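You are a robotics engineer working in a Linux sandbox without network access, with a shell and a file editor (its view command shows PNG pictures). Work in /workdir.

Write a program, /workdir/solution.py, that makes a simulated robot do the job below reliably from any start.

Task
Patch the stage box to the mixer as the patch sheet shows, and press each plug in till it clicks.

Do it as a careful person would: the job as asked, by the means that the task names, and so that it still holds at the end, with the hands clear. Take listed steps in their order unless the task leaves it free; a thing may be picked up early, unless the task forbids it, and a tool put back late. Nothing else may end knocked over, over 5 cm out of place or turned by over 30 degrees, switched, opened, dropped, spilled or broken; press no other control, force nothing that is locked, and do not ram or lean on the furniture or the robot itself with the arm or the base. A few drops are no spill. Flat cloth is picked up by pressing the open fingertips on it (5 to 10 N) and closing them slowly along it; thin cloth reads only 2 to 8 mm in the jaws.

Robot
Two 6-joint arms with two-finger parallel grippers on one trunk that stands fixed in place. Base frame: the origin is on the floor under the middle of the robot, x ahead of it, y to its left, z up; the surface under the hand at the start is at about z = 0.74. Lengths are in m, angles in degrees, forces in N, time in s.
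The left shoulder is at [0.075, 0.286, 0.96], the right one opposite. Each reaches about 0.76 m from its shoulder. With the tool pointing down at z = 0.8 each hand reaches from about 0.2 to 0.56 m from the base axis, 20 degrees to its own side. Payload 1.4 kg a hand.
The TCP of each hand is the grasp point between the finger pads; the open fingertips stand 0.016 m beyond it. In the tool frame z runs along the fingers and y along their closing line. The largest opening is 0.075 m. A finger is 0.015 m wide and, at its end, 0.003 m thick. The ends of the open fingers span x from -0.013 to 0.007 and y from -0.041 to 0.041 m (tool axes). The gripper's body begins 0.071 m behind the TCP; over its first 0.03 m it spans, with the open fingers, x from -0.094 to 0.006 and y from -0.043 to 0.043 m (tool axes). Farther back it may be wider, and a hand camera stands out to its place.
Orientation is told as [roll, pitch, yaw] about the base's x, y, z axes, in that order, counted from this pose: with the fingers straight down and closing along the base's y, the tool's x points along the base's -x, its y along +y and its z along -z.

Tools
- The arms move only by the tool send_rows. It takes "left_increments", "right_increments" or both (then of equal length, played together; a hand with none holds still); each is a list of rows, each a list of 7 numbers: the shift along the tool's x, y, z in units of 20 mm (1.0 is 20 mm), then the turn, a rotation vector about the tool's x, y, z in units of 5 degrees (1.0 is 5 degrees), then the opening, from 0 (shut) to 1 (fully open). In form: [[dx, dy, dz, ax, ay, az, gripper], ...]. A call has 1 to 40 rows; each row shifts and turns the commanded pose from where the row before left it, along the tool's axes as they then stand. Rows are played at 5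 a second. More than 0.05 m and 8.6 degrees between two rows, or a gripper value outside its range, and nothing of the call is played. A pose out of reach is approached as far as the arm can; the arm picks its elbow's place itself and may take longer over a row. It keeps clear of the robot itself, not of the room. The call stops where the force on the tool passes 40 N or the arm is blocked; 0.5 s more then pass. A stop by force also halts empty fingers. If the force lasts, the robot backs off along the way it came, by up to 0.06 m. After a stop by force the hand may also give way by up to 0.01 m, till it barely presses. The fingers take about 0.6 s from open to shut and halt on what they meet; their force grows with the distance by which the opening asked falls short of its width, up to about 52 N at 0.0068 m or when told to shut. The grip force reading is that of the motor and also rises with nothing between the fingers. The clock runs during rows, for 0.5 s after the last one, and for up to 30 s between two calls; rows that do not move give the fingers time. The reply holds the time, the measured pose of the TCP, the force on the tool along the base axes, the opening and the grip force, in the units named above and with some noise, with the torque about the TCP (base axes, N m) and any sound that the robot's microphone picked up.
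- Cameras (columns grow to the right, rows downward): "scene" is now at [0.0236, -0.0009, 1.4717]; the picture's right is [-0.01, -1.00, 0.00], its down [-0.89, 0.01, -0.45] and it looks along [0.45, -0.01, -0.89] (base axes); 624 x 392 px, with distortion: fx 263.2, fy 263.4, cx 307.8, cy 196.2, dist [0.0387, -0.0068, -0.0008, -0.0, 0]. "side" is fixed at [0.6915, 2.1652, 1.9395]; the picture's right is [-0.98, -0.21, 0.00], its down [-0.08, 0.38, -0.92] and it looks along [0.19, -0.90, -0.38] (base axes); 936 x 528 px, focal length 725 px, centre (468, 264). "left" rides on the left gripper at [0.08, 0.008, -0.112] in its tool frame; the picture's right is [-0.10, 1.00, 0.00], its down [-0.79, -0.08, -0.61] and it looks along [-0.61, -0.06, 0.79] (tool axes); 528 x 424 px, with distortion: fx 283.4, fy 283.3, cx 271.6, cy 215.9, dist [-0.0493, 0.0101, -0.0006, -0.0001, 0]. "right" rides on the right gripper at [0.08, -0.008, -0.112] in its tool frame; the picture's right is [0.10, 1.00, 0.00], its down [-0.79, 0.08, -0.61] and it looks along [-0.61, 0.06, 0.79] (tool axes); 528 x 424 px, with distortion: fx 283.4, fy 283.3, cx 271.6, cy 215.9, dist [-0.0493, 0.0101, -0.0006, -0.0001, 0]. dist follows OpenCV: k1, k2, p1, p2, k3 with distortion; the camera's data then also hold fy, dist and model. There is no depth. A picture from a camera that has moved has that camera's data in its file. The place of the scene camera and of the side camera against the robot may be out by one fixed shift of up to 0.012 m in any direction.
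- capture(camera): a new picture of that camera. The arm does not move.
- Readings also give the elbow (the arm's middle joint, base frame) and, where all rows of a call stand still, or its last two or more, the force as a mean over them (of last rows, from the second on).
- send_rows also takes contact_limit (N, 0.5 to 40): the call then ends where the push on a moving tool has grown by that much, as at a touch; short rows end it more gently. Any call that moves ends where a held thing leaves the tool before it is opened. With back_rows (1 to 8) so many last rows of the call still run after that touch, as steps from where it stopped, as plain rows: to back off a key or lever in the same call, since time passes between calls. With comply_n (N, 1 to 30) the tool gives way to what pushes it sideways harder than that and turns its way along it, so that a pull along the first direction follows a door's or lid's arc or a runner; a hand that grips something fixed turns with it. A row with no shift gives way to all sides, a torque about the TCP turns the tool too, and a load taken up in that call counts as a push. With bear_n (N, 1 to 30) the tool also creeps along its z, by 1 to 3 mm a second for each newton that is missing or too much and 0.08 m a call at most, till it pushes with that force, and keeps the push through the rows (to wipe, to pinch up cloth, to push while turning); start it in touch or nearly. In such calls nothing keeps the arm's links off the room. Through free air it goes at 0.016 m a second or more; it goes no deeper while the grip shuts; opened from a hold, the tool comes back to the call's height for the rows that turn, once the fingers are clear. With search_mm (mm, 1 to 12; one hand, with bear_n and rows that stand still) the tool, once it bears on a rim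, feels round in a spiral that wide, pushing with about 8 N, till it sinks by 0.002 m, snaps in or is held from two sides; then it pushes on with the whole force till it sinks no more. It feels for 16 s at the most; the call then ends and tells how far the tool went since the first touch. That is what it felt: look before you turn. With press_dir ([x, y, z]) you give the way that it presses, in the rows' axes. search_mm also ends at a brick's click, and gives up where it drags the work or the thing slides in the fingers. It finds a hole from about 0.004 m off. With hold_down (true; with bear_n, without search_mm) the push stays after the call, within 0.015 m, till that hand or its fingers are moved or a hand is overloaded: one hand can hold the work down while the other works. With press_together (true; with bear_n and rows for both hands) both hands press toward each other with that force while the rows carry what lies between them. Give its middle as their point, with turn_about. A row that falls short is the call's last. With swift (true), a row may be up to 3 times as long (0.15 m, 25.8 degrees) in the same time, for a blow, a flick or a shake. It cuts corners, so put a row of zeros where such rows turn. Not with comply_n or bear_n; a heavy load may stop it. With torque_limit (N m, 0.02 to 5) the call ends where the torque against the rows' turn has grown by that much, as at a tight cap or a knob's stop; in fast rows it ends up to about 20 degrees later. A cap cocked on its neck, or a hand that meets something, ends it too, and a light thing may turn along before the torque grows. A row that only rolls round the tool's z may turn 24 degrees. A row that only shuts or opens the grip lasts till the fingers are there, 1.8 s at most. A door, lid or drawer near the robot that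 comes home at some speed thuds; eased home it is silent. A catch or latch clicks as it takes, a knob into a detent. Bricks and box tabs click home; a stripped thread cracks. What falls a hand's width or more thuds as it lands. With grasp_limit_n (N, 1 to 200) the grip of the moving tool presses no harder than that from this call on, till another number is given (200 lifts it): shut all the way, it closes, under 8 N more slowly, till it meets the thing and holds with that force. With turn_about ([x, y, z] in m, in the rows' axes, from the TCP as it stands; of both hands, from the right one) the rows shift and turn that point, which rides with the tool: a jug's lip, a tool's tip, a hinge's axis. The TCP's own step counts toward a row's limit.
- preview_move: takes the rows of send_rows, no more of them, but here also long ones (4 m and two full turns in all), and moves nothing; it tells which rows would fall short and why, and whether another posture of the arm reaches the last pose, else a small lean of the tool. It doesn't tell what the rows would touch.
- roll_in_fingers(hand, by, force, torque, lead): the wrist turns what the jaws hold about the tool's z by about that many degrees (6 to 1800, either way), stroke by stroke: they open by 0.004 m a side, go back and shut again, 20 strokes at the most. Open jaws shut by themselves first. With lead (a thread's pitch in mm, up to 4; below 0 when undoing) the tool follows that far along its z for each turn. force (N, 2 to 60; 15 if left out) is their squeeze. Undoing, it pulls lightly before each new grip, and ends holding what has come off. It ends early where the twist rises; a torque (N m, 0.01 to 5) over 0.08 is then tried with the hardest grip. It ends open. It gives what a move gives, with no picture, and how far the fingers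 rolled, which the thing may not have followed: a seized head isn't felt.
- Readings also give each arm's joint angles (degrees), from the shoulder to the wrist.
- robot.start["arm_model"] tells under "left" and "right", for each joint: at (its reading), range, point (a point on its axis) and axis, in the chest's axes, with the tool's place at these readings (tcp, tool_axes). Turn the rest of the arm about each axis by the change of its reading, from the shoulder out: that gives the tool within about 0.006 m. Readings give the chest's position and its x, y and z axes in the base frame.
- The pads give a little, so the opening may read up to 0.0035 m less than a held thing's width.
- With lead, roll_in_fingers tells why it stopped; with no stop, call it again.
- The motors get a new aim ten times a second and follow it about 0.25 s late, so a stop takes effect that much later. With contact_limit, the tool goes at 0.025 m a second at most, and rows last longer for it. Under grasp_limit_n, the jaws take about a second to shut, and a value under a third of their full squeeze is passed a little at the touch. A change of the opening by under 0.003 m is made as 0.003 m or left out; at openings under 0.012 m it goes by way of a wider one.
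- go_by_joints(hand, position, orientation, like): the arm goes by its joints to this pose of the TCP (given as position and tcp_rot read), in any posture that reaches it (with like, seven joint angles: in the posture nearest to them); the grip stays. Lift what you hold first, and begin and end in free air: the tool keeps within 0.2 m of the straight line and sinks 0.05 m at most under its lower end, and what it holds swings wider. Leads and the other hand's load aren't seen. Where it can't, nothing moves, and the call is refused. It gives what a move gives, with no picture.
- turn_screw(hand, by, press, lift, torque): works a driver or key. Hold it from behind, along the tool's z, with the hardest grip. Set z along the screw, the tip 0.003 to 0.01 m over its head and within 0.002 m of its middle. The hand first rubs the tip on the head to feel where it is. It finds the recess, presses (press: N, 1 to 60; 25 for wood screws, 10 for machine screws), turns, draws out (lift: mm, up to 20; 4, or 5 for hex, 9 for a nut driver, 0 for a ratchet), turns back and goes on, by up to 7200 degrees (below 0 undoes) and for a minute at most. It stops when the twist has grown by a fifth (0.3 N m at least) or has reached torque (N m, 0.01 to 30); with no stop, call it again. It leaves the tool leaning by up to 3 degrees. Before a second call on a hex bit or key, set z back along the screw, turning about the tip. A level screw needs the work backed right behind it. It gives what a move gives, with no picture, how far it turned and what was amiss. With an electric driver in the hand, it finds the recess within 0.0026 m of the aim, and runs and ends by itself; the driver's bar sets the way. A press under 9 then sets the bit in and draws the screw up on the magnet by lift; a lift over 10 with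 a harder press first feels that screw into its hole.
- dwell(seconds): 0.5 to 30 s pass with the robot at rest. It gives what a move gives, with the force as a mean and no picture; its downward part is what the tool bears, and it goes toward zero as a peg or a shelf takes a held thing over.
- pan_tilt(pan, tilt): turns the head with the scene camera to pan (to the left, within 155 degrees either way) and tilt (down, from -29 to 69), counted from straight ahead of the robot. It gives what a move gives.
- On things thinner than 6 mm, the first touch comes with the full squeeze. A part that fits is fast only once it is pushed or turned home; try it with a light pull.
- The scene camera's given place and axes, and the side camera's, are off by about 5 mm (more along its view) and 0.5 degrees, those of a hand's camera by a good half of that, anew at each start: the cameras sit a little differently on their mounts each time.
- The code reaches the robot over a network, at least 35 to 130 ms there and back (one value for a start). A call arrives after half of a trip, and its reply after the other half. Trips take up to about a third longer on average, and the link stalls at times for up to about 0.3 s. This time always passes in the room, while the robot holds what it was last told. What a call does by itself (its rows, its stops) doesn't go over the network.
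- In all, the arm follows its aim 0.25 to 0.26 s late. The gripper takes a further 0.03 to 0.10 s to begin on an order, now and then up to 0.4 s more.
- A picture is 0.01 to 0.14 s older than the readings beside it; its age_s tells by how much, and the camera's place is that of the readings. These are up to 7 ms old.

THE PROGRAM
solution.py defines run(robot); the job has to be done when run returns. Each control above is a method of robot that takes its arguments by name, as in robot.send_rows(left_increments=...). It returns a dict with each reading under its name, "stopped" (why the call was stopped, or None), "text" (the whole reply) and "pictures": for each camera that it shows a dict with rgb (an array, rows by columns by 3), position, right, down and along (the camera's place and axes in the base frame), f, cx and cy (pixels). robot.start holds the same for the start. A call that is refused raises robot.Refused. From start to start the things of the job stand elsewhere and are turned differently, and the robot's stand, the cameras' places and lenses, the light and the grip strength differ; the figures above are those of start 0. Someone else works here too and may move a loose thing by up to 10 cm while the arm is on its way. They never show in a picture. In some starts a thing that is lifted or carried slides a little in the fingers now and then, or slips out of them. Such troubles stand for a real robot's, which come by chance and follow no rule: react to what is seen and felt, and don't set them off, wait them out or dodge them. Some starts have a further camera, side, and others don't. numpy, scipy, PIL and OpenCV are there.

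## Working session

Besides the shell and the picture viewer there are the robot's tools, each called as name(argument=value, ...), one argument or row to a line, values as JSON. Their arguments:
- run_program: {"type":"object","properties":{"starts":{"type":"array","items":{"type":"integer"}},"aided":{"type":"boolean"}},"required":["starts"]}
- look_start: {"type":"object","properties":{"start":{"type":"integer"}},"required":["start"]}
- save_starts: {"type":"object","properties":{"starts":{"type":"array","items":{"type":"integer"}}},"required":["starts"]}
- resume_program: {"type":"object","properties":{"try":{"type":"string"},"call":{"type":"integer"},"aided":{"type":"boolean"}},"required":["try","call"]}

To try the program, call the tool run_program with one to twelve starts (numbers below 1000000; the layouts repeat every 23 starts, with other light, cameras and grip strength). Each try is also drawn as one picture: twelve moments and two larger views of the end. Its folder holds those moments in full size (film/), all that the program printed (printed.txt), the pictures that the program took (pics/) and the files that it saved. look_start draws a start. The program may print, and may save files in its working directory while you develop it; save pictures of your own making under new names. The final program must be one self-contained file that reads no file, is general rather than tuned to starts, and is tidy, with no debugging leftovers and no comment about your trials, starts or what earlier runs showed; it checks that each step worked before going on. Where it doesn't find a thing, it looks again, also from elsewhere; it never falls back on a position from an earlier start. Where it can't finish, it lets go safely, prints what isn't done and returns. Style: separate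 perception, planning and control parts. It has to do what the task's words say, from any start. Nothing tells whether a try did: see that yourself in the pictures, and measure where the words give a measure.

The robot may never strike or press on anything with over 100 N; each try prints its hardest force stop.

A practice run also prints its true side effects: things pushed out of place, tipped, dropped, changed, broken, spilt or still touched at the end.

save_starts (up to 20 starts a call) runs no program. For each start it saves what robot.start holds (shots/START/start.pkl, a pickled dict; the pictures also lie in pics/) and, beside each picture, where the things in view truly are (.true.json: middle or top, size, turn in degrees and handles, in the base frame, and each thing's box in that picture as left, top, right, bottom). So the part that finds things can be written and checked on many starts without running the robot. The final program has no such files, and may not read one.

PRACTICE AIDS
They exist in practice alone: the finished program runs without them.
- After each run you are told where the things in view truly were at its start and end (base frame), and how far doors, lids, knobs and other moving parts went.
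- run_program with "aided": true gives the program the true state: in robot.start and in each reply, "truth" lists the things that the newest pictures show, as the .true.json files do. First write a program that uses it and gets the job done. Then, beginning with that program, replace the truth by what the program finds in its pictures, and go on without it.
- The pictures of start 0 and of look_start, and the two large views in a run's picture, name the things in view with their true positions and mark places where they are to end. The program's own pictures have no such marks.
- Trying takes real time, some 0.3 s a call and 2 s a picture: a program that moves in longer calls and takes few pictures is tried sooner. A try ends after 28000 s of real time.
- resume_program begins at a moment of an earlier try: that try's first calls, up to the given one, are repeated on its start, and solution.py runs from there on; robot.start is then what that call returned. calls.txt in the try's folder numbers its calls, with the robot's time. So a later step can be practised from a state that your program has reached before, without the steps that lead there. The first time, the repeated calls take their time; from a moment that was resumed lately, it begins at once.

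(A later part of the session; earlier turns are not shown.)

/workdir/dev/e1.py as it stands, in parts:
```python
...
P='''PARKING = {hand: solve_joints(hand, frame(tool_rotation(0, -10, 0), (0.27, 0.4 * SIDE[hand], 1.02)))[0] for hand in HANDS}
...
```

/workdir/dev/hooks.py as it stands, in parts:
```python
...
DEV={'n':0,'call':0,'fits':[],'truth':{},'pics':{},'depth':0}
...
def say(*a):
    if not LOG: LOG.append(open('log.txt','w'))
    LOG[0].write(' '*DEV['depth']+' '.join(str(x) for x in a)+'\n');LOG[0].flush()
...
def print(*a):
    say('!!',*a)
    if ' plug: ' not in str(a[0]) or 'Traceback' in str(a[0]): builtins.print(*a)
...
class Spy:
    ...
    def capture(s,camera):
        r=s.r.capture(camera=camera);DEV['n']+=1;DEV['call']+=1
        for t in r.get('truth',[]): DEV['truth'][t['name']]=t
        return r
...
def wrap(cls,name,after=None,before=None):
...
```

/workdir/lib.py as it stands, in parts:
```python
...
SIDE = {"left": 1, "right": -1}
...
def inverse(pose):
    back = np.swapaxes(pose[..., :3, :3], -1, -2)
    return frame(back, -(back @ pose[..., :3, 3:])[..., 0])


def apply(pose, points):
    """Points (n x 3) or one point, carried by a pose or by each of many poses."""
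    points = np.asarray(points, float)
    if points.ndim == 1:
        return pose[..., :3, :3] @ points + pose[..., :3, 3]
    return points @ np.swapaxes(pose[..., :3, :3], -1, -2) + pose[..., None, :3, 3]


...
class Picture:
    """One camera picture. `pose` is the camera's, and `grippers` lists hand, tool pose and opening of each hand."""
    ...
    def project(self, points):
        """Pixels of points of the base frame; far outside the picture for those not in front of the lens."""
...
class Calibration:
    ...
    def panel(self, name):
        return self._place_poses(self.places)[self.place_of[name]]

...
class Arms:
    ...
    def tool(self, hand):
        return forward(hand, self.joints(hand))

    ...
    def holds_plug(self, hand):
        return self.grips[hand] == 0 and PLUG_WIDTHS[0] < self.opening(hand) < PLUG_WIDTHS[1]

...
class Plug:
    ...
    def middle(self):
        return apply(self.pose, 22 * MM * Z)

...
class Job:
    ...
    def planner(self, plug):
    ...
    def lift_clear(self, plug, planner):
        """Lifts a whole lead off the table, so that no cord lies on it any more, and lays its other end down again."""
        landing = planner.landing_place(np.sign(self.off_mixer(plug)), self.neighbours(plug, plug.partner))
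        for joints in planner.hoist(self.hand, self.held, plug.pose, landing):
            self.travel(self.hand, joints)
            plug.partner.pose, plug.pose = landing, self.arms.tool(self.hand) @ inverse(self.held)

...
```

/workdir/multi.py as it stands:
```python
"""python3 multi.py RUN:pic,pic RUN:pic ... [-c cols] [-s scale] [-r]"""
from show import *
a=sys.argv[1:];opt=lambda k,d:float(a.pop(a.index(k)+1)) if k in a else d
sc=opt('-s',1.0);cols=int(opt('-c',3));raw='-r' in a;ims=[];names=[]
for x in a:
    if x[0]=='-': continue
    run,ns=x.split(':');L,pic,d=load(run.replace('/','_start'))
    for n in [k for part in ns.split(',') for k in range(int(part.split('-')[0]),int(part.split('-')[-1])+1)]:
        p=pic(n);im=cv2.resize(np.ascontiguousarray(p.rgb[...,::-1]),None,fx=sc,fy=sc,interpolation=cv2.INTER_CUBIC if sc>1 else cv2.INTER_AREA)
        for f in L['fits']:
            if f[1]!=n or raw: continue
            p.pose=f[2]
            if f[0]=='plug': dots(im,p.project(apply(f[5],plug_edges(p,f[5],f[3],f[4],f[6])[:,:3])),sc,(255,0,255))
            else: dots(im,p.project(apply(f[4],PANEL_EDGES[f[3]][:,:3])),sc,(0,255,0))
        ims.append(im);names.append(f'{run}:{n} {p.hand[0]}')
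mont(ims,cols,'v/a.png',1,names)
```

View /workdir/v/a.png

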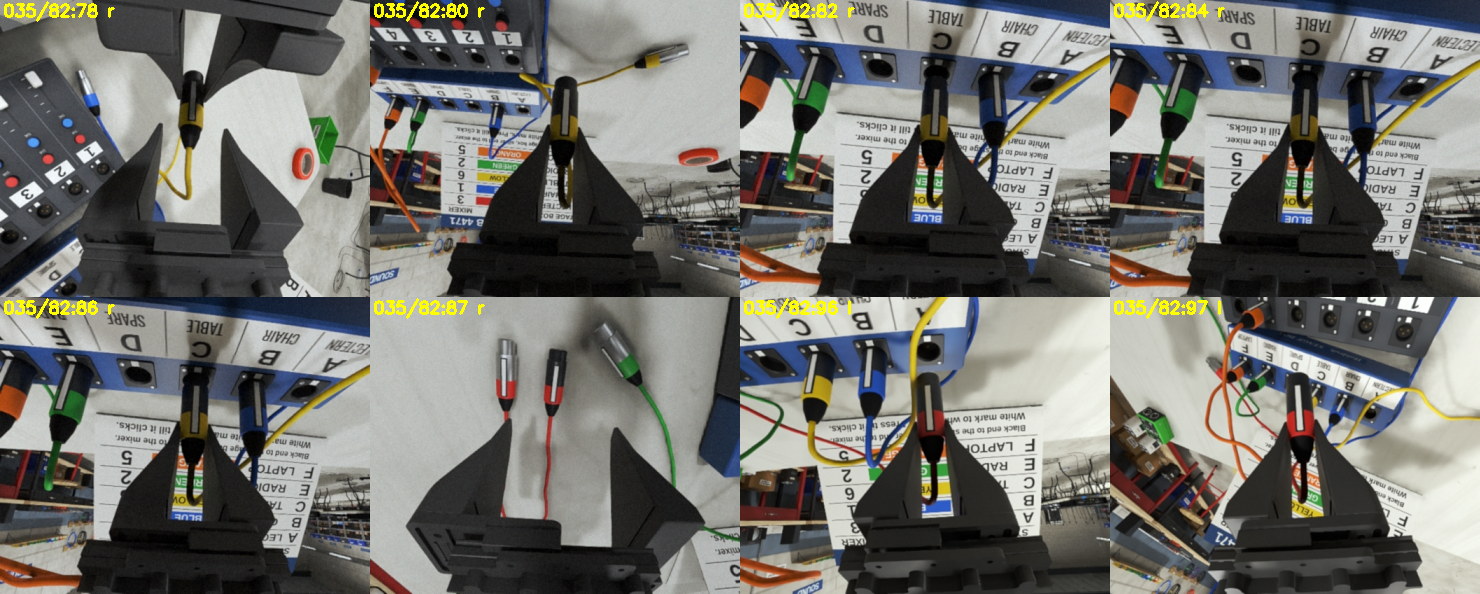

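```bash
cd /workdir && sed -n '574,645p' runs/035_start82/log.txt | grep -v "settle\|press\|give_way" | cut -c1-200 | sed -E 's/ q \[.*//; s/ miss.*goal/ goal/' ; sed -n '887,912p' runs/035_start82/log.txt | cut -c1-160; python3 multi.py 035/82:139,140,141,142,143,144,195,197 -r -s 0.7 -c 4
```

```text
 study_grasp left N0 b89 f171 w18.5
> hand_over blue male plug call992 t1149 cpu97
 next_hand_over R36 b45 f-30 at [255. -68. 956.] gap 7
 pic138 left fit blue male share 0.92 n35 sc3.2 fr0.22 st0 [-0.5  0.2  0.3 -0.4 -0.3  0.3] 
 study_grasp left N0 b90 f171 w18.5
 pic139 right fit blue male share 0.89 n70 sc4.0 fr0.43 st1 [  0.9   0.4  -1.2   0.3  -4.  -23.9] 
 next_hand_over R34 b32 f30 at [ 499. -143. 1018.] gap 8
 pic140 left fit blue male share 0.92 n34 sc3.3 fr0.24 st0 [ 0.1  0.4 -0.1  0.6  0.1  0. ] 
 study_grasp left N0 b90 f-165 w18.5
 pic141 right fit blue male share 0.93 n68 sc3.7 fr0.55 st1 [-0.2 -3.4  3.1  0.5 -2.4  0.8] 
 pic142 right fit blue male share 0.95 n67 sc3.7 fr0.58 st1 [-0.7  0.7 -1.7 -0.2  0.2  0.8] 
 follow FAILED lag [-13.4 -17.9   3.3  -0.4  -2.3  -2.7] left goal [ 509.   -77.9 1008.8]
 follow FAILED lag [-29.9 -28.4  -1.6  -0.3  -3.4  -6.6] left goal [ 270.  400. 1020.]
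  follow FAILED lag [-11.6  -5.3 -22.1   1.5   3.1  -1.9] left goal [ 486.2 -119.  1039.7]
 follow FAILED lag [-16.  -12.2  -2.5   0.   -1.5  -3. ] left goal [ 270.  400. 1020.]
 follow FAILED lag [-19.7 -17.1   1.5  -1.4   1.2  -4.3] left goal [ 270.  400. 1020.]
  follow FAILED lag [ -6.6  -1.5 -16.9   0.9   2.7  -1. ] left goal [ 402.   -54.6 1055.4]
 follow FAILED lag [-21.4 -18.4  -4.9  -1.2   2.1  -4.7] left goal [ 270.  400. 1020.]
 follow FAILED lag [-12.1 -15.8  -0.5  -1.5   0.8  -2.6] left goal [ 270.  400. 1020.]
 follow FAILED lag [-14.5 -15.2   0.3  -1.9   0.6  -3.6] left goal [ 270.  400. 1020.]
  follow FAILED lag [-10.9  -4.5 -17.9   1.    4.4  -1.6] left goal [ 424.1  -39.5 1003.8]
!! blue male plug: the left arm was held up on its way
> recover blue male plug call1093 t1263 cpu103
 follow FAILED lag [-21.5 -18.7  -6.3  -1.8   3.5  -4.9] left goal [ 419.7    2.8 1030.6]
 follow FAILED lag [-19.3 -15.6 -13.2  -0.8   3.4  -4.2] left goal [ 270.  400. 1020.]
  follow FAILED lag [ -8.3  -3.4 -16.    1.2   3.8  -1.5] left goal [ 372.7  -27.5 1012.4]
 follow FAILED lag [-17.9 -16.8  -1.7  -1.8   1.3  -5.1] left goal [ 270.  400. 1020.]
 follow FAILED lag [ -9.6 -29.    0.1  -5.6  -2.7  -6.6] left goal [ 270.  400. 1020.]
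  follow lag [ 0.5  4.5 -8.1] F [-2.7  0.4 -0.1]
 follow FAILED lag [ -0.8 -17.7   7.   -4.5  -3.   -2.5] left goal [ 270.  400. 1020.]
 follow FAILED lag [-18.1 -16.4   5.8  -1.   -1.4  -5.4] left goal [ 270.  400. 1020.]
  follow lag [-6.5 -9.7  7.2] F [-0.2 -3.5  2.7]
 follow FAILED lag [-19.6 -17.2   3.2  -0.8   0.8  -4.4] left goal [ 270.  400. 1020.]
  follow FAILED lag [ -4.   -3.5 -19.5   1.9   4.7  -0.7] left goal [ 366.    -4.7 1058.6]
> insert blue male plug call1157 t1326 cpu105
 follow FAILED lag [-24.1 -20.3   0.7  -2.    0.5  -7.5] left goal [ 270.  400. 1020.]
  follow lag [-0.9 -4.3 -8.1] F [-0.3 -1.  -3.5]
 follow FAILED lag [ -4.8 -28.7  -1.3  -5.3  -1.3  -4.9] left goal [ 270.  400. 1020.]
  follow lag [-3.6 -7.9  5.6] F [ 3.9 -5.8 -0.4]
 follow FAILED lag [-12.4 -20.8   4.3  -3.1  -1.7  -6.4] left goal [ 270.  400. 1020.]
  follow lag [  3.    6.1 -10.7] F [-3.6 -0.3 -1.4]
 pic143 right fit blue male share 0.90 n58 sc3.7 fr0.69 st1 [ -6.7  -6.8   1.3 -10.3  17.   -3.3] 
 study_grasp right R34 b52 f31 w18.2
 > try_socket blue male plug call1226 t1398 cpu107
  pic144 right fit blue male share 0.86 n40 sc3.4 fr0.68 st1 [-0.1 -0.1 -0.1 -0.5  0.2  0.3] 
  study_grasp right R34 b52 f31 w18.2
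  pic144 mixer share 0.94 n54/58 [-1.  -0.3  1.1  0.2  0.2 -0.7]
  sight_socket tip [ 0.1  0.6 17.9] tilt [-0.7  0.1  0.8] F [-0.8  1.   0.7]
  pic145 right fit blue male share 0.89 n43 sc3.4 fr0.59 st1 [-0.3 -0.2 -0.1 -0.4  0.8 -0.6] 
  study_grasp right R34 b53 f32 w18.2
  pic145 mixer share 0.95 n71/75 [-0.9 -0.4  0.9  0.4  0.4 -0.5]
  sight_socket tip [-0.6 -0.6  7.1] tilt [-0.5  0.7 -0.8] F [-0.1  1.8 -0.3]
  pic146 right fit blue male share 0.88 n41 sc3.2 fr0.59 st1 [-0.1  0.1 -0.1  0.2  0.3 -0.3] 
> pick blue female plug call1524 t1811 cpu133
 > locate blue female plug call1524 t1811 cpu133
  pic192 stage box share 0.93 n186/199 [-0.4  0.5 -1.4  0.2  0.1 -0.1]
  pic192 left fit blue female share 0.74 n28 sc1.7 fr0.85 st1 [ 0.2  0.5 -0.8 -4.3 -1.1  1.4] BAD
     sight [-0.5  2.9 -0.9] [-2.9  2.9]
  pic193 stage box share 0.93 n130/141 [ 1.  -0.4  1.   0.1 -0.1 -0.3]
  pic193 right fit blue female share 0.96 n44 sc3.1 fr0.14 st1 [-2.3  1.  10.8 -4.  -7.8  0.1] 
     sight [-6.6  3.2 10.4] [10.3  1.9]
  pic194 stage box share 0.95 n204/215 [-0.3  1.  -1.8  0.2  0.2  0. ]
  pic194 left fit blue female share 0.87 n25 sc2.8 fr0.67 st0 [-0.2  1.7  6.  -8.8 -6.3  0. ] 
     sight [-3.7  6.6  5.4] [2.6 2.5]
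  pic195 stage box share 0.98 n163/166 [ 1.4 -0.4 -0.2  0.2  0.1 -0.2]
  pic195 right fit blue female share 0.85 n67 sc3.4 fr0.14 st1 [ -0.8   1.1   5.7 -10.2  -5.8  -3.2] 
     sight [-3.8  6.8  5. ] [4.8 2.1]
  pic196 stage box share 0.93 n191/205 [-0.6  1.3 -1.1  0.4 -0.4 -0.3]
  pic196 left fit blue female share 0.68 n18 sc-0.0 fr0.23 st0 [ 0.   0.1 -0.9 -2.4 -3.2 -0.1] BAD
  pic197 stage box share 0.87 n104/120 [ 1.1  0.1 -0.   0.1 -0.2 -0.1]
  pic197 right fit blue female share 0.74 n26 sc3.1 fr0.28 st1 [ -1.3   0.2   9.1 -11.2   3.9 109.6] 
     sight [-4.6  4.7  8.6] [10.   3.4]
  look_into_sockets {'blue female plug': np.float64(6.5)}
 picks ['3.4 left R34 b32 f0 o32', '3.7 right R34 b32 f15 o32']
!! blue female plug: the left hand cannot reach its place
> recover blue female plug call1543 t1870 cpu136
> pick blue female plug call1543 t1870 cpu136
 > locate blue female plug call1543 t1870 cpu136
  pic198 stage box share 0.92 n184/200 [-0.6 -0.4 -1.5  0.1  0.  -0.2]
```

View /workdir/v/a.png

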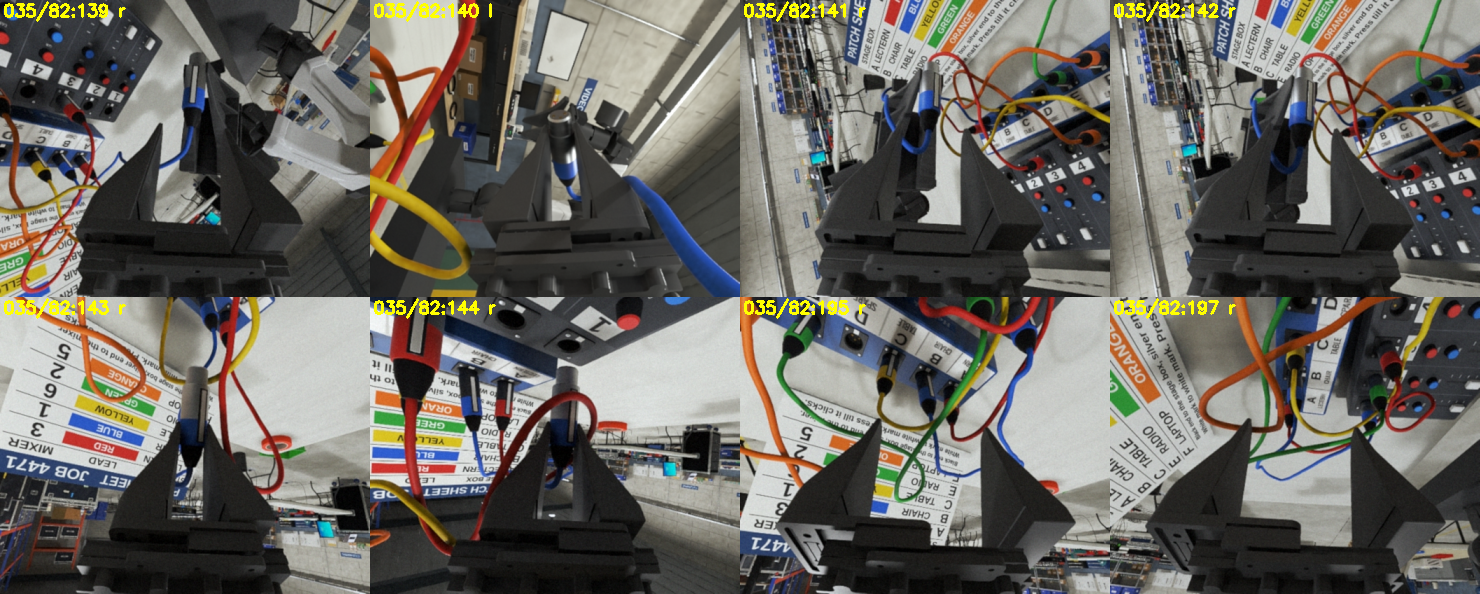

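```bash
cd /workdir && sed -n '1056,1102p' runs/035_start82/log.txt | grep -v "stage box share\|sight \[" | cut -c1-150; grep -n "scan \|hoist\|FAILED\|!!\|^> pick" runs/035_start100/log.txt | sed -E 's/ q \[.*//; s/ miss.*goal/ goal/' | cut -c1-130 | sed -n 1,45p; python3 multi.py 035/100:20,103,106,107,111,117,120,121,152,159,163,204 -r -s 0.7 -c 4
```

```text
> recover blue female plug call1625 t2110 cpu151
> pick blue female plug call1625 t2110 cpu151
 > locate blue female plug call1625 t2110 cpu151
  pic226 left fit blue female share 0.76 n26 sc1.4 fr0.84 st1 [-0.5 -0.6 -1.7 -4.5 -0.  -3.6] BAD
  pic227 right fit blue female share 0.97 n44 sc3.2 fr0.15 st1 [-2.2  1.  10.6 -5.  -7.5  0.5] 
  pic228 left fit blue female share 0.91 n26 sc2.8 fr0.70 st0 [-0.2  1.8  6.3 -8.7 -6.7  0. ] 
  pic229 right fit blue female share 0.86 n68 sc3.3 fr0.15 st1 [ -0.8   1.2   5.5 -10.7  -5.3  -2.7] 
  pic230 left fit blue female share 0.61 n14 sc-0.1 fr0.20 st0 [ 0.3  0.1 -1.  -2.4 -2.8  0. ] BAD
  pic231 right fit blue female share 0.55 n20 sc3.1 fr0.29 st1 [ -1.2   0.3  10.4 -10.6   2.  113.1] BAD
  look_into_sockets {'blue female plug': np.float64(7.0)}
 picks ['4.0 right R34 b32 f15 o32', '4.2 left R36 b45 f0 o32']
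 pic232 right fit blue female share 0.90 n23 sc2.9 fr0.23 st0 [-2.2  0.7  2.   1.6  0.1  0.2] 
!! blue female plug: the blue female plug is no longer where it was
> recover blue female plug call1645 t2165 cpu154
> pick blue female plug call1665 t2185 cpu154
 > locate blue female plug call1665 t2185 cpu154
  pic233 left fit blue female share 0.71 n25 sc1.2 fr0.83 st1 [ 0.2  0.4 -0.3 -4.9 -1.6  0.9] BAD
  pic234 right fit blue female share 0.97 n43 sc2.9 fr0.16 st1 [-2.3  0.9 10.5 -5.  -7.3 -0.1] 
  pic235 left fit blue female share 0.87 n46 sc3.7 fr0.62 st1 [-0.1  1.6  5.4 -9.3 -5.   0.7] 
  pic236 right fit blue female share 0.81 n59 sc3.6 fr0.16 st1 [ -0.7   1.    5.1 -11.2  -4.5  -3.6] 
  pic237 left fit blue female share 0.64 n14 sc-0.0 fr0.22 st0 [ 0.3  0.1 -0.3 -2.9 -3.4  0.1] BAD
  pic238 right fit blue female share 0.57 n19 sc3.2 fr0.29 st1 [-1.2  0.1 12.1 -8.8 -2.2 97.4] BAD
  look_into_sockets {'blue female plug': np.float64(6.7)}
 picks ['3.8 right R34 b32 f15 o32', '4.4 left R36 b45 f15 o32']
 pic239 right fit blue female share 0.96 n23 sc1.7 fr0.43 st0 [-1.1  1.3  1.9  2.5 -1.1 14.9] 
!! blue female plug: the blue female plug is no longer where it was
> recover blue female plug call1686 t2242 cpu157
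28: scan pic15 om[329 206 749] of[306 250 749] bf[235 136 749] bm[255  89 749] ym[321 332 749] yf[330 379 749]
33: scan pic16 rf[ 339 -445  751] gf[ 300 -333  751] gm[ 307 -382  751]
34: scan pic17 
35: scan pic18 
38: scan pic19 rf[ 339 -446  751] rm[ 354 -494  751]
39:> pick green female plug call83 t130 cpu20
45:  scan pic20 rm[ 354 -492  752] rf[ 339 -445  751] gm[ 308 -382  751] gf[ 301 -332  750]
118:> pick blue female plug call220 t284 cpu35
124:  scan pic40 om[330 204 748] of[307 247 749] bf[235 133 749] bm[254  87 749]
190:> pick orange female plug call362 t441 cpu43
197:  scan pic58 om[327 207 748] of[305 250 748] ym[320 332 749] yf[328 380 748] bm[260  52 748]
208:  hoist [array([ 398.,  297., 1312.]), array([ 410.,  150., 1112.])] land [442.5 141.9 749.8]
252:> pick orange male plug call466 t561 cpu51
255:  scan pic72 om[473 122 747]
308:> pick yellow female plug call586 t696 cpu60
312:  scan pic88 ym[316 335 747] yf[324 382 747]
323:  hoist [array([ 332.,  208., 1302.]), array([ 359.,   63., 1102.])] land [420.8 171.3 749.8]
373:> pick red female plug call708 t832 cpu67
378:  scan pic103 rf[ 332 -439  752] rm[ 355 -494  753] gm[ 309 -392  752]
389:  hoist [array([ 384., -489., 1313.]), array([ 388., -341., 1113.])] land [ 456.2 -367.3  749.8]
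434:> pick red male plug call819 t961 cpu78
438:  scan pic117 rm[ 522 -351  754] gm[ 313 -386  753]
441:  scan pic118 
454: follow FAILED lag [  6.5  -7.5 -15.5  -2.9  -0.5  -1.2] right goal [ 419.1   77.4 1001.9]
455:!! red male plug: the right arm was held up on its way
461: follow FAILED lag [  3.4  -9.2 -20.8  -1.4   1.5  -1.6] right goal [ 523.6   16.  1020. ]
462:!! red male plug: the right arm was held up on its way
469: follow FAILED lag [  0.5  -1.3 -23.4  -2.9   3.9  -1.5] right goal [ 492.4  -49.3 1052.3]
470:!! red male plug: the right arm was held up on its way
475:> pick yellow male plug call905 t1069 cpu88
479:  scan pic122 rm[348  88 751] ym[453 148 747]
531:> pick blue male plug call1005 t1187 cpu97
535:  scan pic136 rm[381  64 757] bm[266  42 746]
594:> pick green male plug call1140 t1352 cpu109
596:  scan pic152 
600:  scan pic153 
601:  scan pic154 
603:  scan pic155 gm[507 -11 834]
605:  scan pic156 gm[539 -55 781]
612:!! green male plug: the right hand did not get to its place
615:> pick green male plug call1188 t1416 cpu118
617:  scan pic159 
622:  scan pic160 gm[558 -45 796]
624:  scan pic161 gm[562 -30 777]
629: follow FAILED lag [14.9  3.1 17.9  2.  -3.2 -0.5] right goal [552.  -53.9 810.8]
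```

View /workdir/v/a.png

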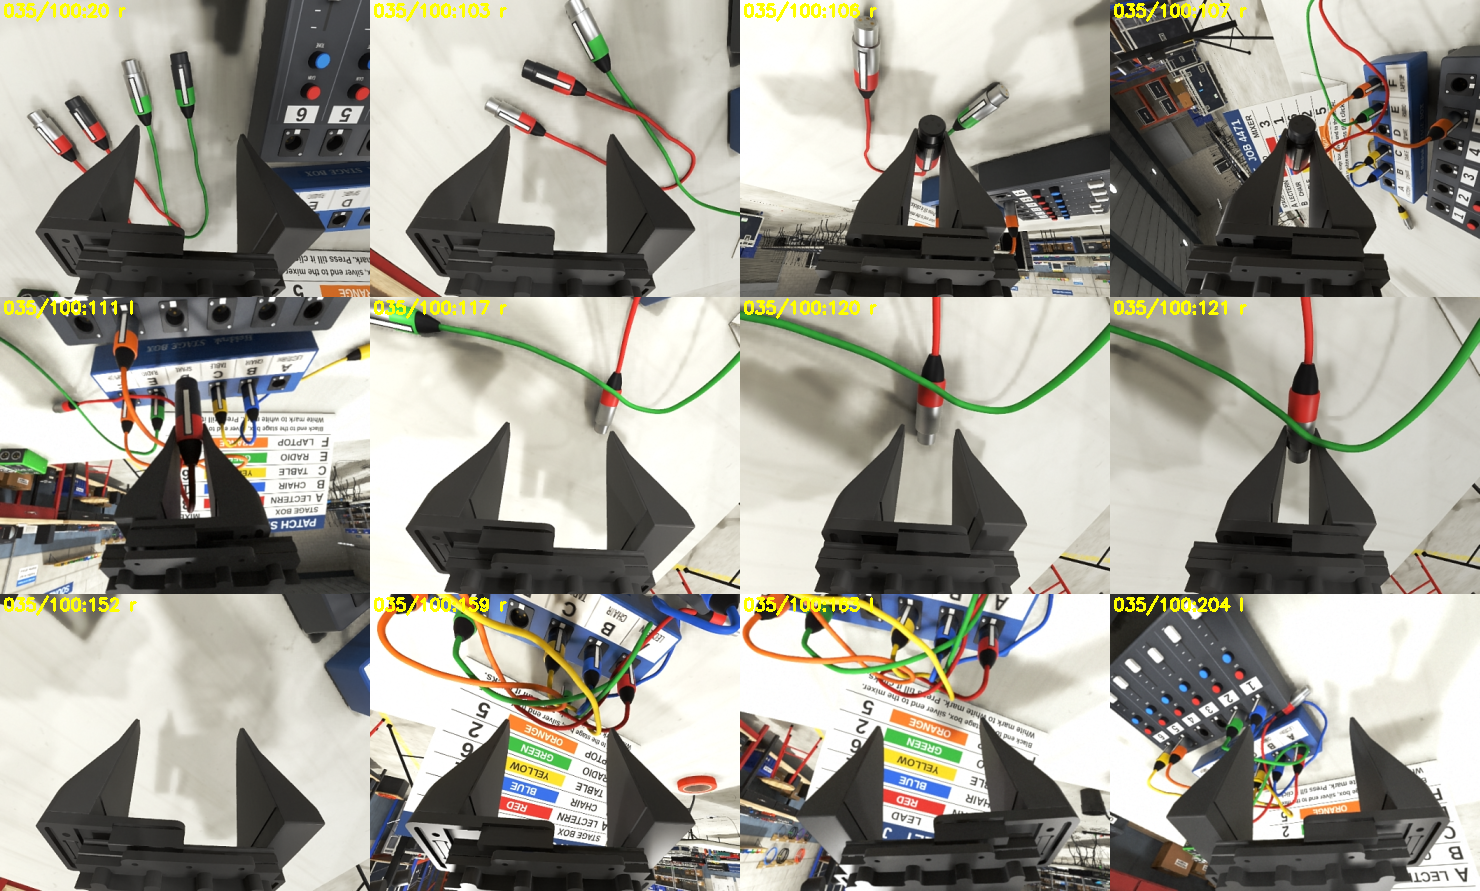

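```bash
cd /workdir && grep -n "scan pic[0-9]* .\|hoist\|FAILED\|!!\|^> pick\|picks" runs/035_start104/log.txt | sed -E 's/ q \[.*//; s/ miss.*goal/ goal/' | cut -c1-130 | sed -n '9,34p;55,90p'; python3 multi.py 035/104:38,53,56,67,70,72,77,88,191,193,236,254 -r -s 0.7 -c 4
```

```text
53: picks ['4.4 right R37 b85 f0 o38', '4.6 right R38 b72 f13 o38']
118:> pick blue female plug call224 t303 cpu28
124:  scan pic38 om[393 134 749] of[422 169 750] bm[389  17 750] bf[362  61 749]
127: picks ['1.8 left N7 b114 f1 o38', '2.3 left N6 b114 f-12 o38']
182:> pick orange female plug call324 t416 cpu38
187:  scan pic53 om[385 135 748] of[417 169 749] bm[383   6 749]
190: picks ['1.8 left N7 b114 f14 o38', '1.9 left N6 b125 f14 o38']
198:  hoist [array([ 427.,  254., 1288.]), array([ 434.,  107., 1088.])] land [478.   93.1 751. ]
245:> pick orange male plug call428 t539 cpu45
248:  scan pic67 bm[445  19 747]
253:  scan pic68 om[580 -47 779]
255:  scan pic69 om[582 -48 776]
258: picks ['5.1 left R36 b85 f174 o38', '5.2 left R36 b72 f174 o38']
262:!! orange male plug: the orange male plug is no longer before the left hand
264:> pick orange male plug call467 t586 cpu49
267:  scan pic72 om[590 -57 753]
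270: picks ['4.4 left N7 b135 f150 o38', '5.3 left N5 b125 f162 o29']
277: follow FAILED lag [  2.3   9.  -26.5   3.2   2.7   1.9] left goal [ 336.5 -199.8  939.2]
278:!! orange male plug: the left arm was held up on its way
288: follow FAILED lag [  3.7   5.6 -18.5   1.9   1.8   0.9] left goal [ 375.2 -162.5  978.7]
289:!! orange male plug: the left arm was held up on its way
335:> pick yellow female plug call610 t763 cpu60
339:  scan pic88 ym[282 238 751] yf[258 282 751]
342: picks ['4.8 left N0 b90 f25 o29', '5.3 left N0 b90 f13 o29']
350:  hoist [array([ 410.,  306., 1294.]), array([ 431.,  160., 1094.])] land [457.3 138.1 751. ]
359:!! yellow female plug: the yellow female plug is no longer before the right hand
657:  scan pic169 bm[ 430 -101  755]
663:  scan pic171 bm[ 423 -110  773]
670:  scan pic174 bm[ 422 -129  791]
672:  scan pic175 bm[519 -46 751]
677:!! blue male plug: the blue male plug is nowhere to be seen
679:> pick blue male plug call1258 t1596 cpu154
686:  scan pic179 bm[ 422 -113  769]
695:  scan pic183 bm[ 507 -133  757]
697:  scan pic184 bm[ 435 -125  808]
704:  scan pic187 bm[415 -99 787]
712:!! blue male plug: the blue male plug is nowhere to be seen
714:> pick blue male plug call1296 t1716 cpu192
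717:  scan pic192 bm[ 425 -121  790]
720: picks ['4.7 right R43 b45 f40 o29', '4.8 right R43 b45 f10 o29']
722:!! blue male plug: the blue male plug is no longer where it was
724:> pick green male plug call1320 t1755 cpu199
727:  scan pic194 gm[ 273 -412  749]
730: picks ['3.7 right R37 b85 f-48 o38', '3.8 right R37 b72 f-48 o38']
790:> pick blue male plug call1459 t1917 cpu210
799:  scan pic215 bm[ 425 -109  769]
805:  scan pic217 bm[ 423 -112  768]
807:  scan pic218 bm[ 517 -267  750]
816:!! blue male plug: the blue male plug is nowhere to be seen
818:> pick blue male plug call1494 t2027 cpu253
833:  scan pic234 bm[ 425 -111  771]
835:  scan pic235 bm[ 425 -113  785]
838: picks ['7.7 right R78 b70 f174 o30', '7.8 right R43 b45 f-156 o29']
845:> pick blue male plug call1535 t2146 cpu285
852:  scan pic239 bm[ 428 -114  762]
860:  scan pic243 bm[429 -94 775]
867:  scan pic246 bm[408 -89 792]
876:!! blue male plug: the blue male plug is nowhere to be seen
878:> pick blue male plug call1578 t2278 cpu327
886:!! TIME UP
887:!! SEATED 9 oM3 yF3 bM5 rF1
```

View /workdir/v/a.png

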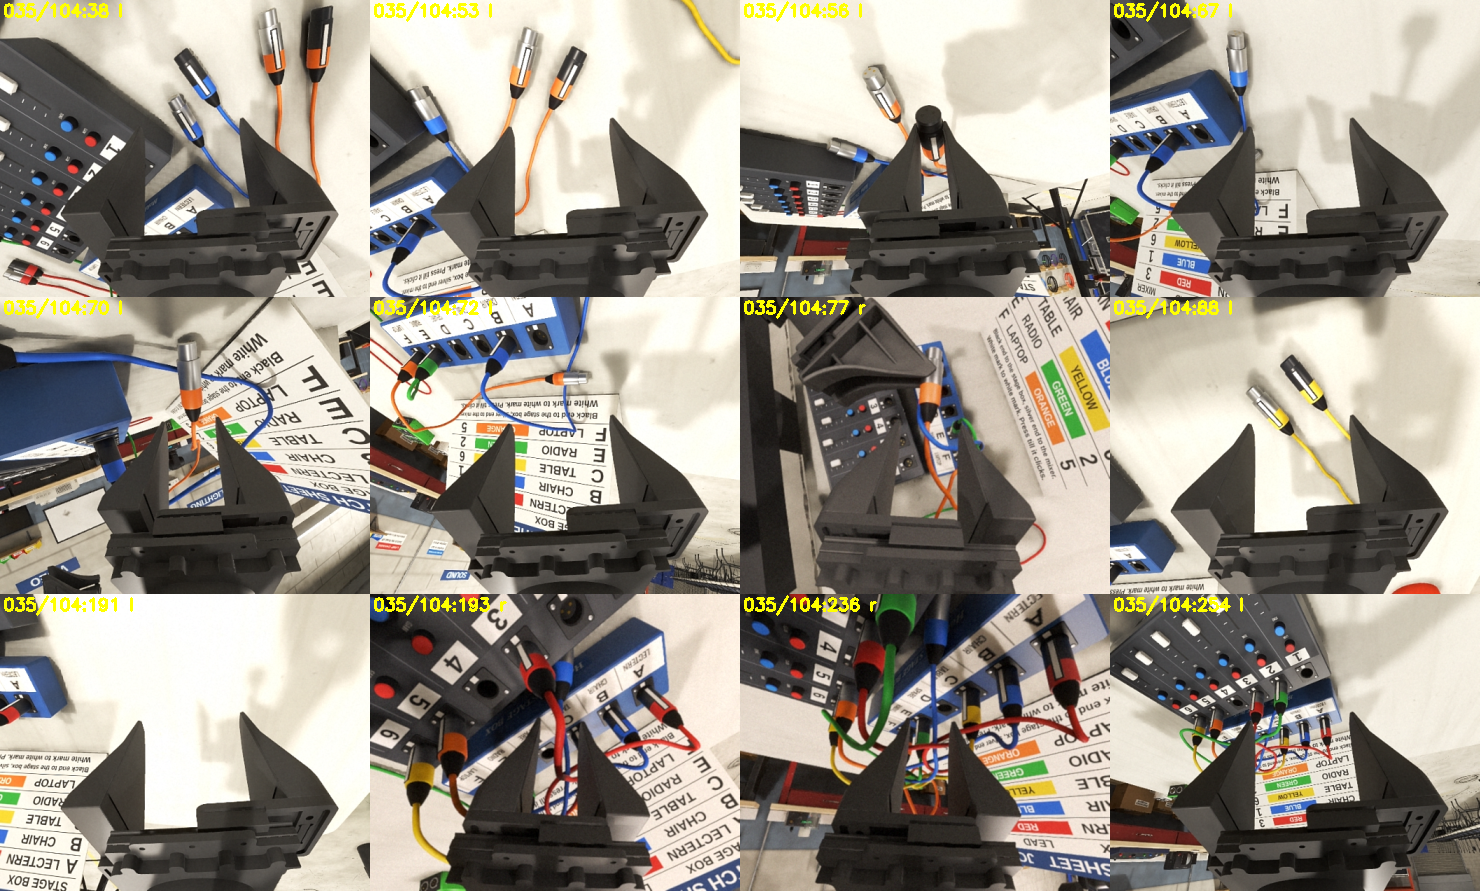

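```bash
cd /workdir && cat mkresume.py dev/b3.py; ls dev; cat build.py; ls runs/035_start104 runs/035_start104/film; ls runs/035_start104/pics | head; grep -n "lift_clear\|> hand_over\|> insert" runs/035_start104/log.txt | sed -n 5,9p;  grep -n "lift_clear\|> hand_over red f\|> insert red" runs/035_start100/log.txt
```

```text
"""python3 mkresume.py RUN pic body.py: a dev program that rebuilds the job's state at a picture and runs body(job,P)"""
from show import *
import base64,re,os
L,pic,d=load(sys.argv[1]);n=int(sys.argv[2]);log=open(d+'/log.txt').read();log=log[:log.index('pic%d '%(n+1))] if 'pic%d '%(n+1) in log else log
cal=dict(L['cal']);first={}
for i,nm in enumerate(re.findall(r'add_sight pic\d+ \w+ (mixer|stage box).*NEW PLACE',log)): first[nm]=i
cal['place_of']=first
poses={'%s %s plug'%(f[3],f[4]):f[5] for f in L['fits'] if f[0]=='plug' and f[1]<=n}
seated=re.findall(r'> drive_home (\w+ \w+ plug)',log)
blob=base64.b64encode(pickle.dumps((cal,poses,seated)))
src=open('dev/hooks.py').read()+open(sys.argv[3]).read()+'''
def _run(robot):
    import base64
    cal,poses,seated=pickle.loads(base64.b64decode(%r));job=Job(robot);job.calibration.__dict__.update(cal);job.room.keep_off_sheet();P={}
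    for col,a,b in [('red','A','3'),('blue','B','1'),('yellow','C','6'),('green','E','2'),('orange','F','5')]:
        ends=[Plug(col,'female',a),Plug(col,'male',b)];ends[0].partner,ends[1].partner=ends[::-1];job.plugs+=ends
        for e in ends: e.pose=poses.get(str(e));P[col[0]+e.kind[0].upper()]=e
    job.room.seated=[p for s in dict.fromkeys(seated) for p in job.plugs if str(p)==s]
    for h in HANDS: job.arms.grips[h]=0 if job.arms.opening(h)<0.022 else job.arms.opening(h)
    body(job,P)
'''%blob
open('dev/_resume.py','w').write(src);os.system('python3 build.py dev/_resume.py')
_his=height_in_socket
def body(job,P):
    job.room.seated=job.plugs[:]
    for _ in range(3):
        if job.inspect(): break
        job.patch_all()
    job.withdraw()
_resume.py
b1.py
b2.py
b3.py
base0.py
draw.py
e1.py
e2.py
e3.py
e4.py
ed.py
hooks.py
ik.py
pan.py
peek.py
pull.py
sheet0.pkl
util.py
x1.py
x2.py
x3.py
x4.py
x5.py
x_fric.py
import glob,sys
parts=[open(f).read() for f in sorted(glob.glob('/workdir/src/*.py'))]
src=''.join(parts).rstrip()+'\n'
open('/workdir/lib.py','w').write(src)
extra=''.join('\n\n'+open(f).read() for f in sys.argv[1:] if f!='-')
if len(sys.argv)>1: open('/workdir/solution.py','w').write(src+extra)
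runs/035_start104:
calls.txt
film
film.png
log.pkl
log.txt
pics
printed.txt
solution.py

runs/035_start104/film:
00_0s.png
01_49s.png
02_130s.png
03_210s.png
04_324s.png
05_616s.png
06_758s.png
07_1038s.png
08_1277s.png
09_1573s.png
10_2149s.png
11_2303s.png
000_left.json
000_left.png
000_right.json
000_right.png
000_scene.json
000_scene.png
000_side.json
000_side.png
005_left.json
005_left.png
144:> insert blue female plug call270 t362 cpu36
197: > lift_clear orange female plug call340 t437 cpu41
199:> hand_over orange female plug call352 t453 cpu41
209:> insert orange female plug call379 t485 cpu43
275:> hand_over orange male plug call483 t610 cpu53
207: > lift_clear orange female plug call377 t459 cpu46
322: > lift_clear yellow female plug call600 t713 cpu63
388: > lift_clear red female plug call725 t856 cpu73
390:> hand_over red female plug call737 t872 cpu74
400:> insert red female plug call766 t907 cpu76
```

```bash
cd /workdir && cat > dev/watch.py <<'E'
WATCH={'n':0,'on':False}
def snap(job,tag=''):
    r=job.arms.robot.r;WATCH['n']+=1;ims=[]
    for cam in ('scene','side'):
        try: d=r.capture(camera=cam)['pictures'][cam]
        except Exception: continue
        p=Picture(d);c=p.project(WATCH['at']+(0.1*Z if cam=='side' else 0)).astype(int);k=80 if cam=='scene' else 90
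        im=np.pad(p.rgb,((k,k),(k,k),(0,0)))[c[1]:c[1]+2*k,c[0]:c[0]+2*k,::-1];ims.append(cv2.resize(im,(300,300),interpolation=cv2.INTER_CUBIC))
    im=np.ascontiguousarray(np.vstack(ims));cv2.putText(im,'%d %s'%(WATCH['n'],tag),(2,14),0,.5,(0,255,255),1);cv2.imwrite('w_%02d.png'%WATCH['n'],im);say('WATCH',WATCH['n'],tag)
wrap(Arms,'_send',lambda s,r,h,*a,**k:WATCH['on'] and h==DEV['job'].hand and snap(DEV['job'],str((s.tool(h)[:3,3]*100).round().astype(int))))
E
cat dev/watch.py > dev/b4.py; cat >> dev/b4.py <<'E'
def body(job,P):
    job.hand='left' if job.arms.holds_plug('left') else 'right';p=P['oF' if job.hand=='left' else 'rF']
    job.held=inverse(p.pose)@job.arms.tool(job.hand);job.picked_at=p.middle()
    WATCH['at']=apply(job.calibration.panel('stage box'),(0,0.2*SIDE[job.hand],-0.03));snap(job)
    WATCH['on']=True;job.lift_clear(p,job.planner(p))
E
cat > wm.py <<'E'
import cv2,glob,sys,numpy as np
fs=sorted(glob.glob(sorted(glob.glob('runs/%s*'%sys.argv[1]))[-1]+'/w_*.png'));print(len(fs))
if len(sys.argv)>2: fs=[fs[int(k)-1] for k in sys.argv[2:]]
T=[cv2.imread(f) for f in fs];T+=[T[0]*0]*(-len(T)%5)
cv2.imwrite('v/a.png',np.vstack([np.hstack(T[i:i+5]) for i in range(0,len(T),5)]))
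E
python3 mkresume.py 035_start104 56 dev/b4.py; sed -n 338,343p runs/035_start104/calls.txt | cut -c1-100
```

```text
338 435.0 s send_rows
339 436.6 s send_rows
340 436.7 s capture
341 438.2 s send_rows
342 439.6 s send_rows
343 441.0 s send_rows
```

resume_program(
  try="035_start104",
  call=340,
)

```text
start 104: the program ran to its end; ended at 456 s after 38 calls; force stops 0; side effects: patch orange lead female is still touched; picture: runs/036_start104/film.png
truly, at the start (base frame, m): red lead middle [0.542, -0.479, 0.744]; red female plug middle [0.398, -0.475, 0.75], turned 93.0 degrees; red male plug middle [0.404, -0.525, 0.75], turned -60.0 degrees; blue lead middle [0.529, 0.032, 0.745]; blue female plug middle [0.374, 0.061, 0.75], turned 78.0 degrees; blue male plug middle [0.401, 0.017, 0.75], turned 66.0 degrees; yellow lead middle [0.407, 0.329, 0.744]; yellow female plug middle [0.27, 0.281, 0.75], turned 102.0 degrees; yellow male plug middle [0.293, 0.237, 0.75], turned -52.0 degrees; green lead middle [0.386, -0.356, 0.744]; green female plug middle [0.242, -0.374, 0.75], turned -69.0 degrees; green male plug middle [0.255, -0.422, 0.75], turned -60.0 degrees; orange lead middle [0.544, 0.083, 0.745]; orange female plug middle [0.433, 0.169, 0.75], turned -117.0 degrees; orange male plug middle [0.403, 0.134, 0.75], turned 68.0 degrees; six channel mixer middle [0.329, -0.159, 0.77], turned -85.0 degrees
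truly, at the end (base frame, m): red lead middle [0.542, -0.479, 0.744]; red female plug middle [0.398, -0.475, 0.75], turned 93.0 degrees; red male plug middle [0.404, -0.525, 0.75], turned -60.0 degrees; blue lead middle [0.586, -0.044, 0.809]; blue female plug middle [0.508, -0.094, 0.817], turned 1.0 degrees; blue male plug middle [0.453, 0.017, 0.75], turned 63.0 degrees; yellow lead middle [0.407, 0.329, 0.744]; yellow female plug middle [0.27, 0.281, 0.75], turned 102.0 degrees; yellow male plug middle [0.293, 0.237, 0.75], turned -52.0 degrees; green lead middle [0.481, -0.335, 0.79]; green female plug middle [0.508, -0.226, 0.817], turned 0.0 degrees; green male plug middle [0.289, -0.416, 0.75], turned 111.0 degrees; orange lead middle [0.524, -0.039, 0.923]; orange female plug middle [0.462, 0.095, 1.078], turned 29.0 degrees; orange male plug middle [0.583, 0.035, 0.754], turned -26.0 degrees; six channel mixer middle [0.329, -0.159, 0.77], turned -85.0 degrees
SEATED 2
```

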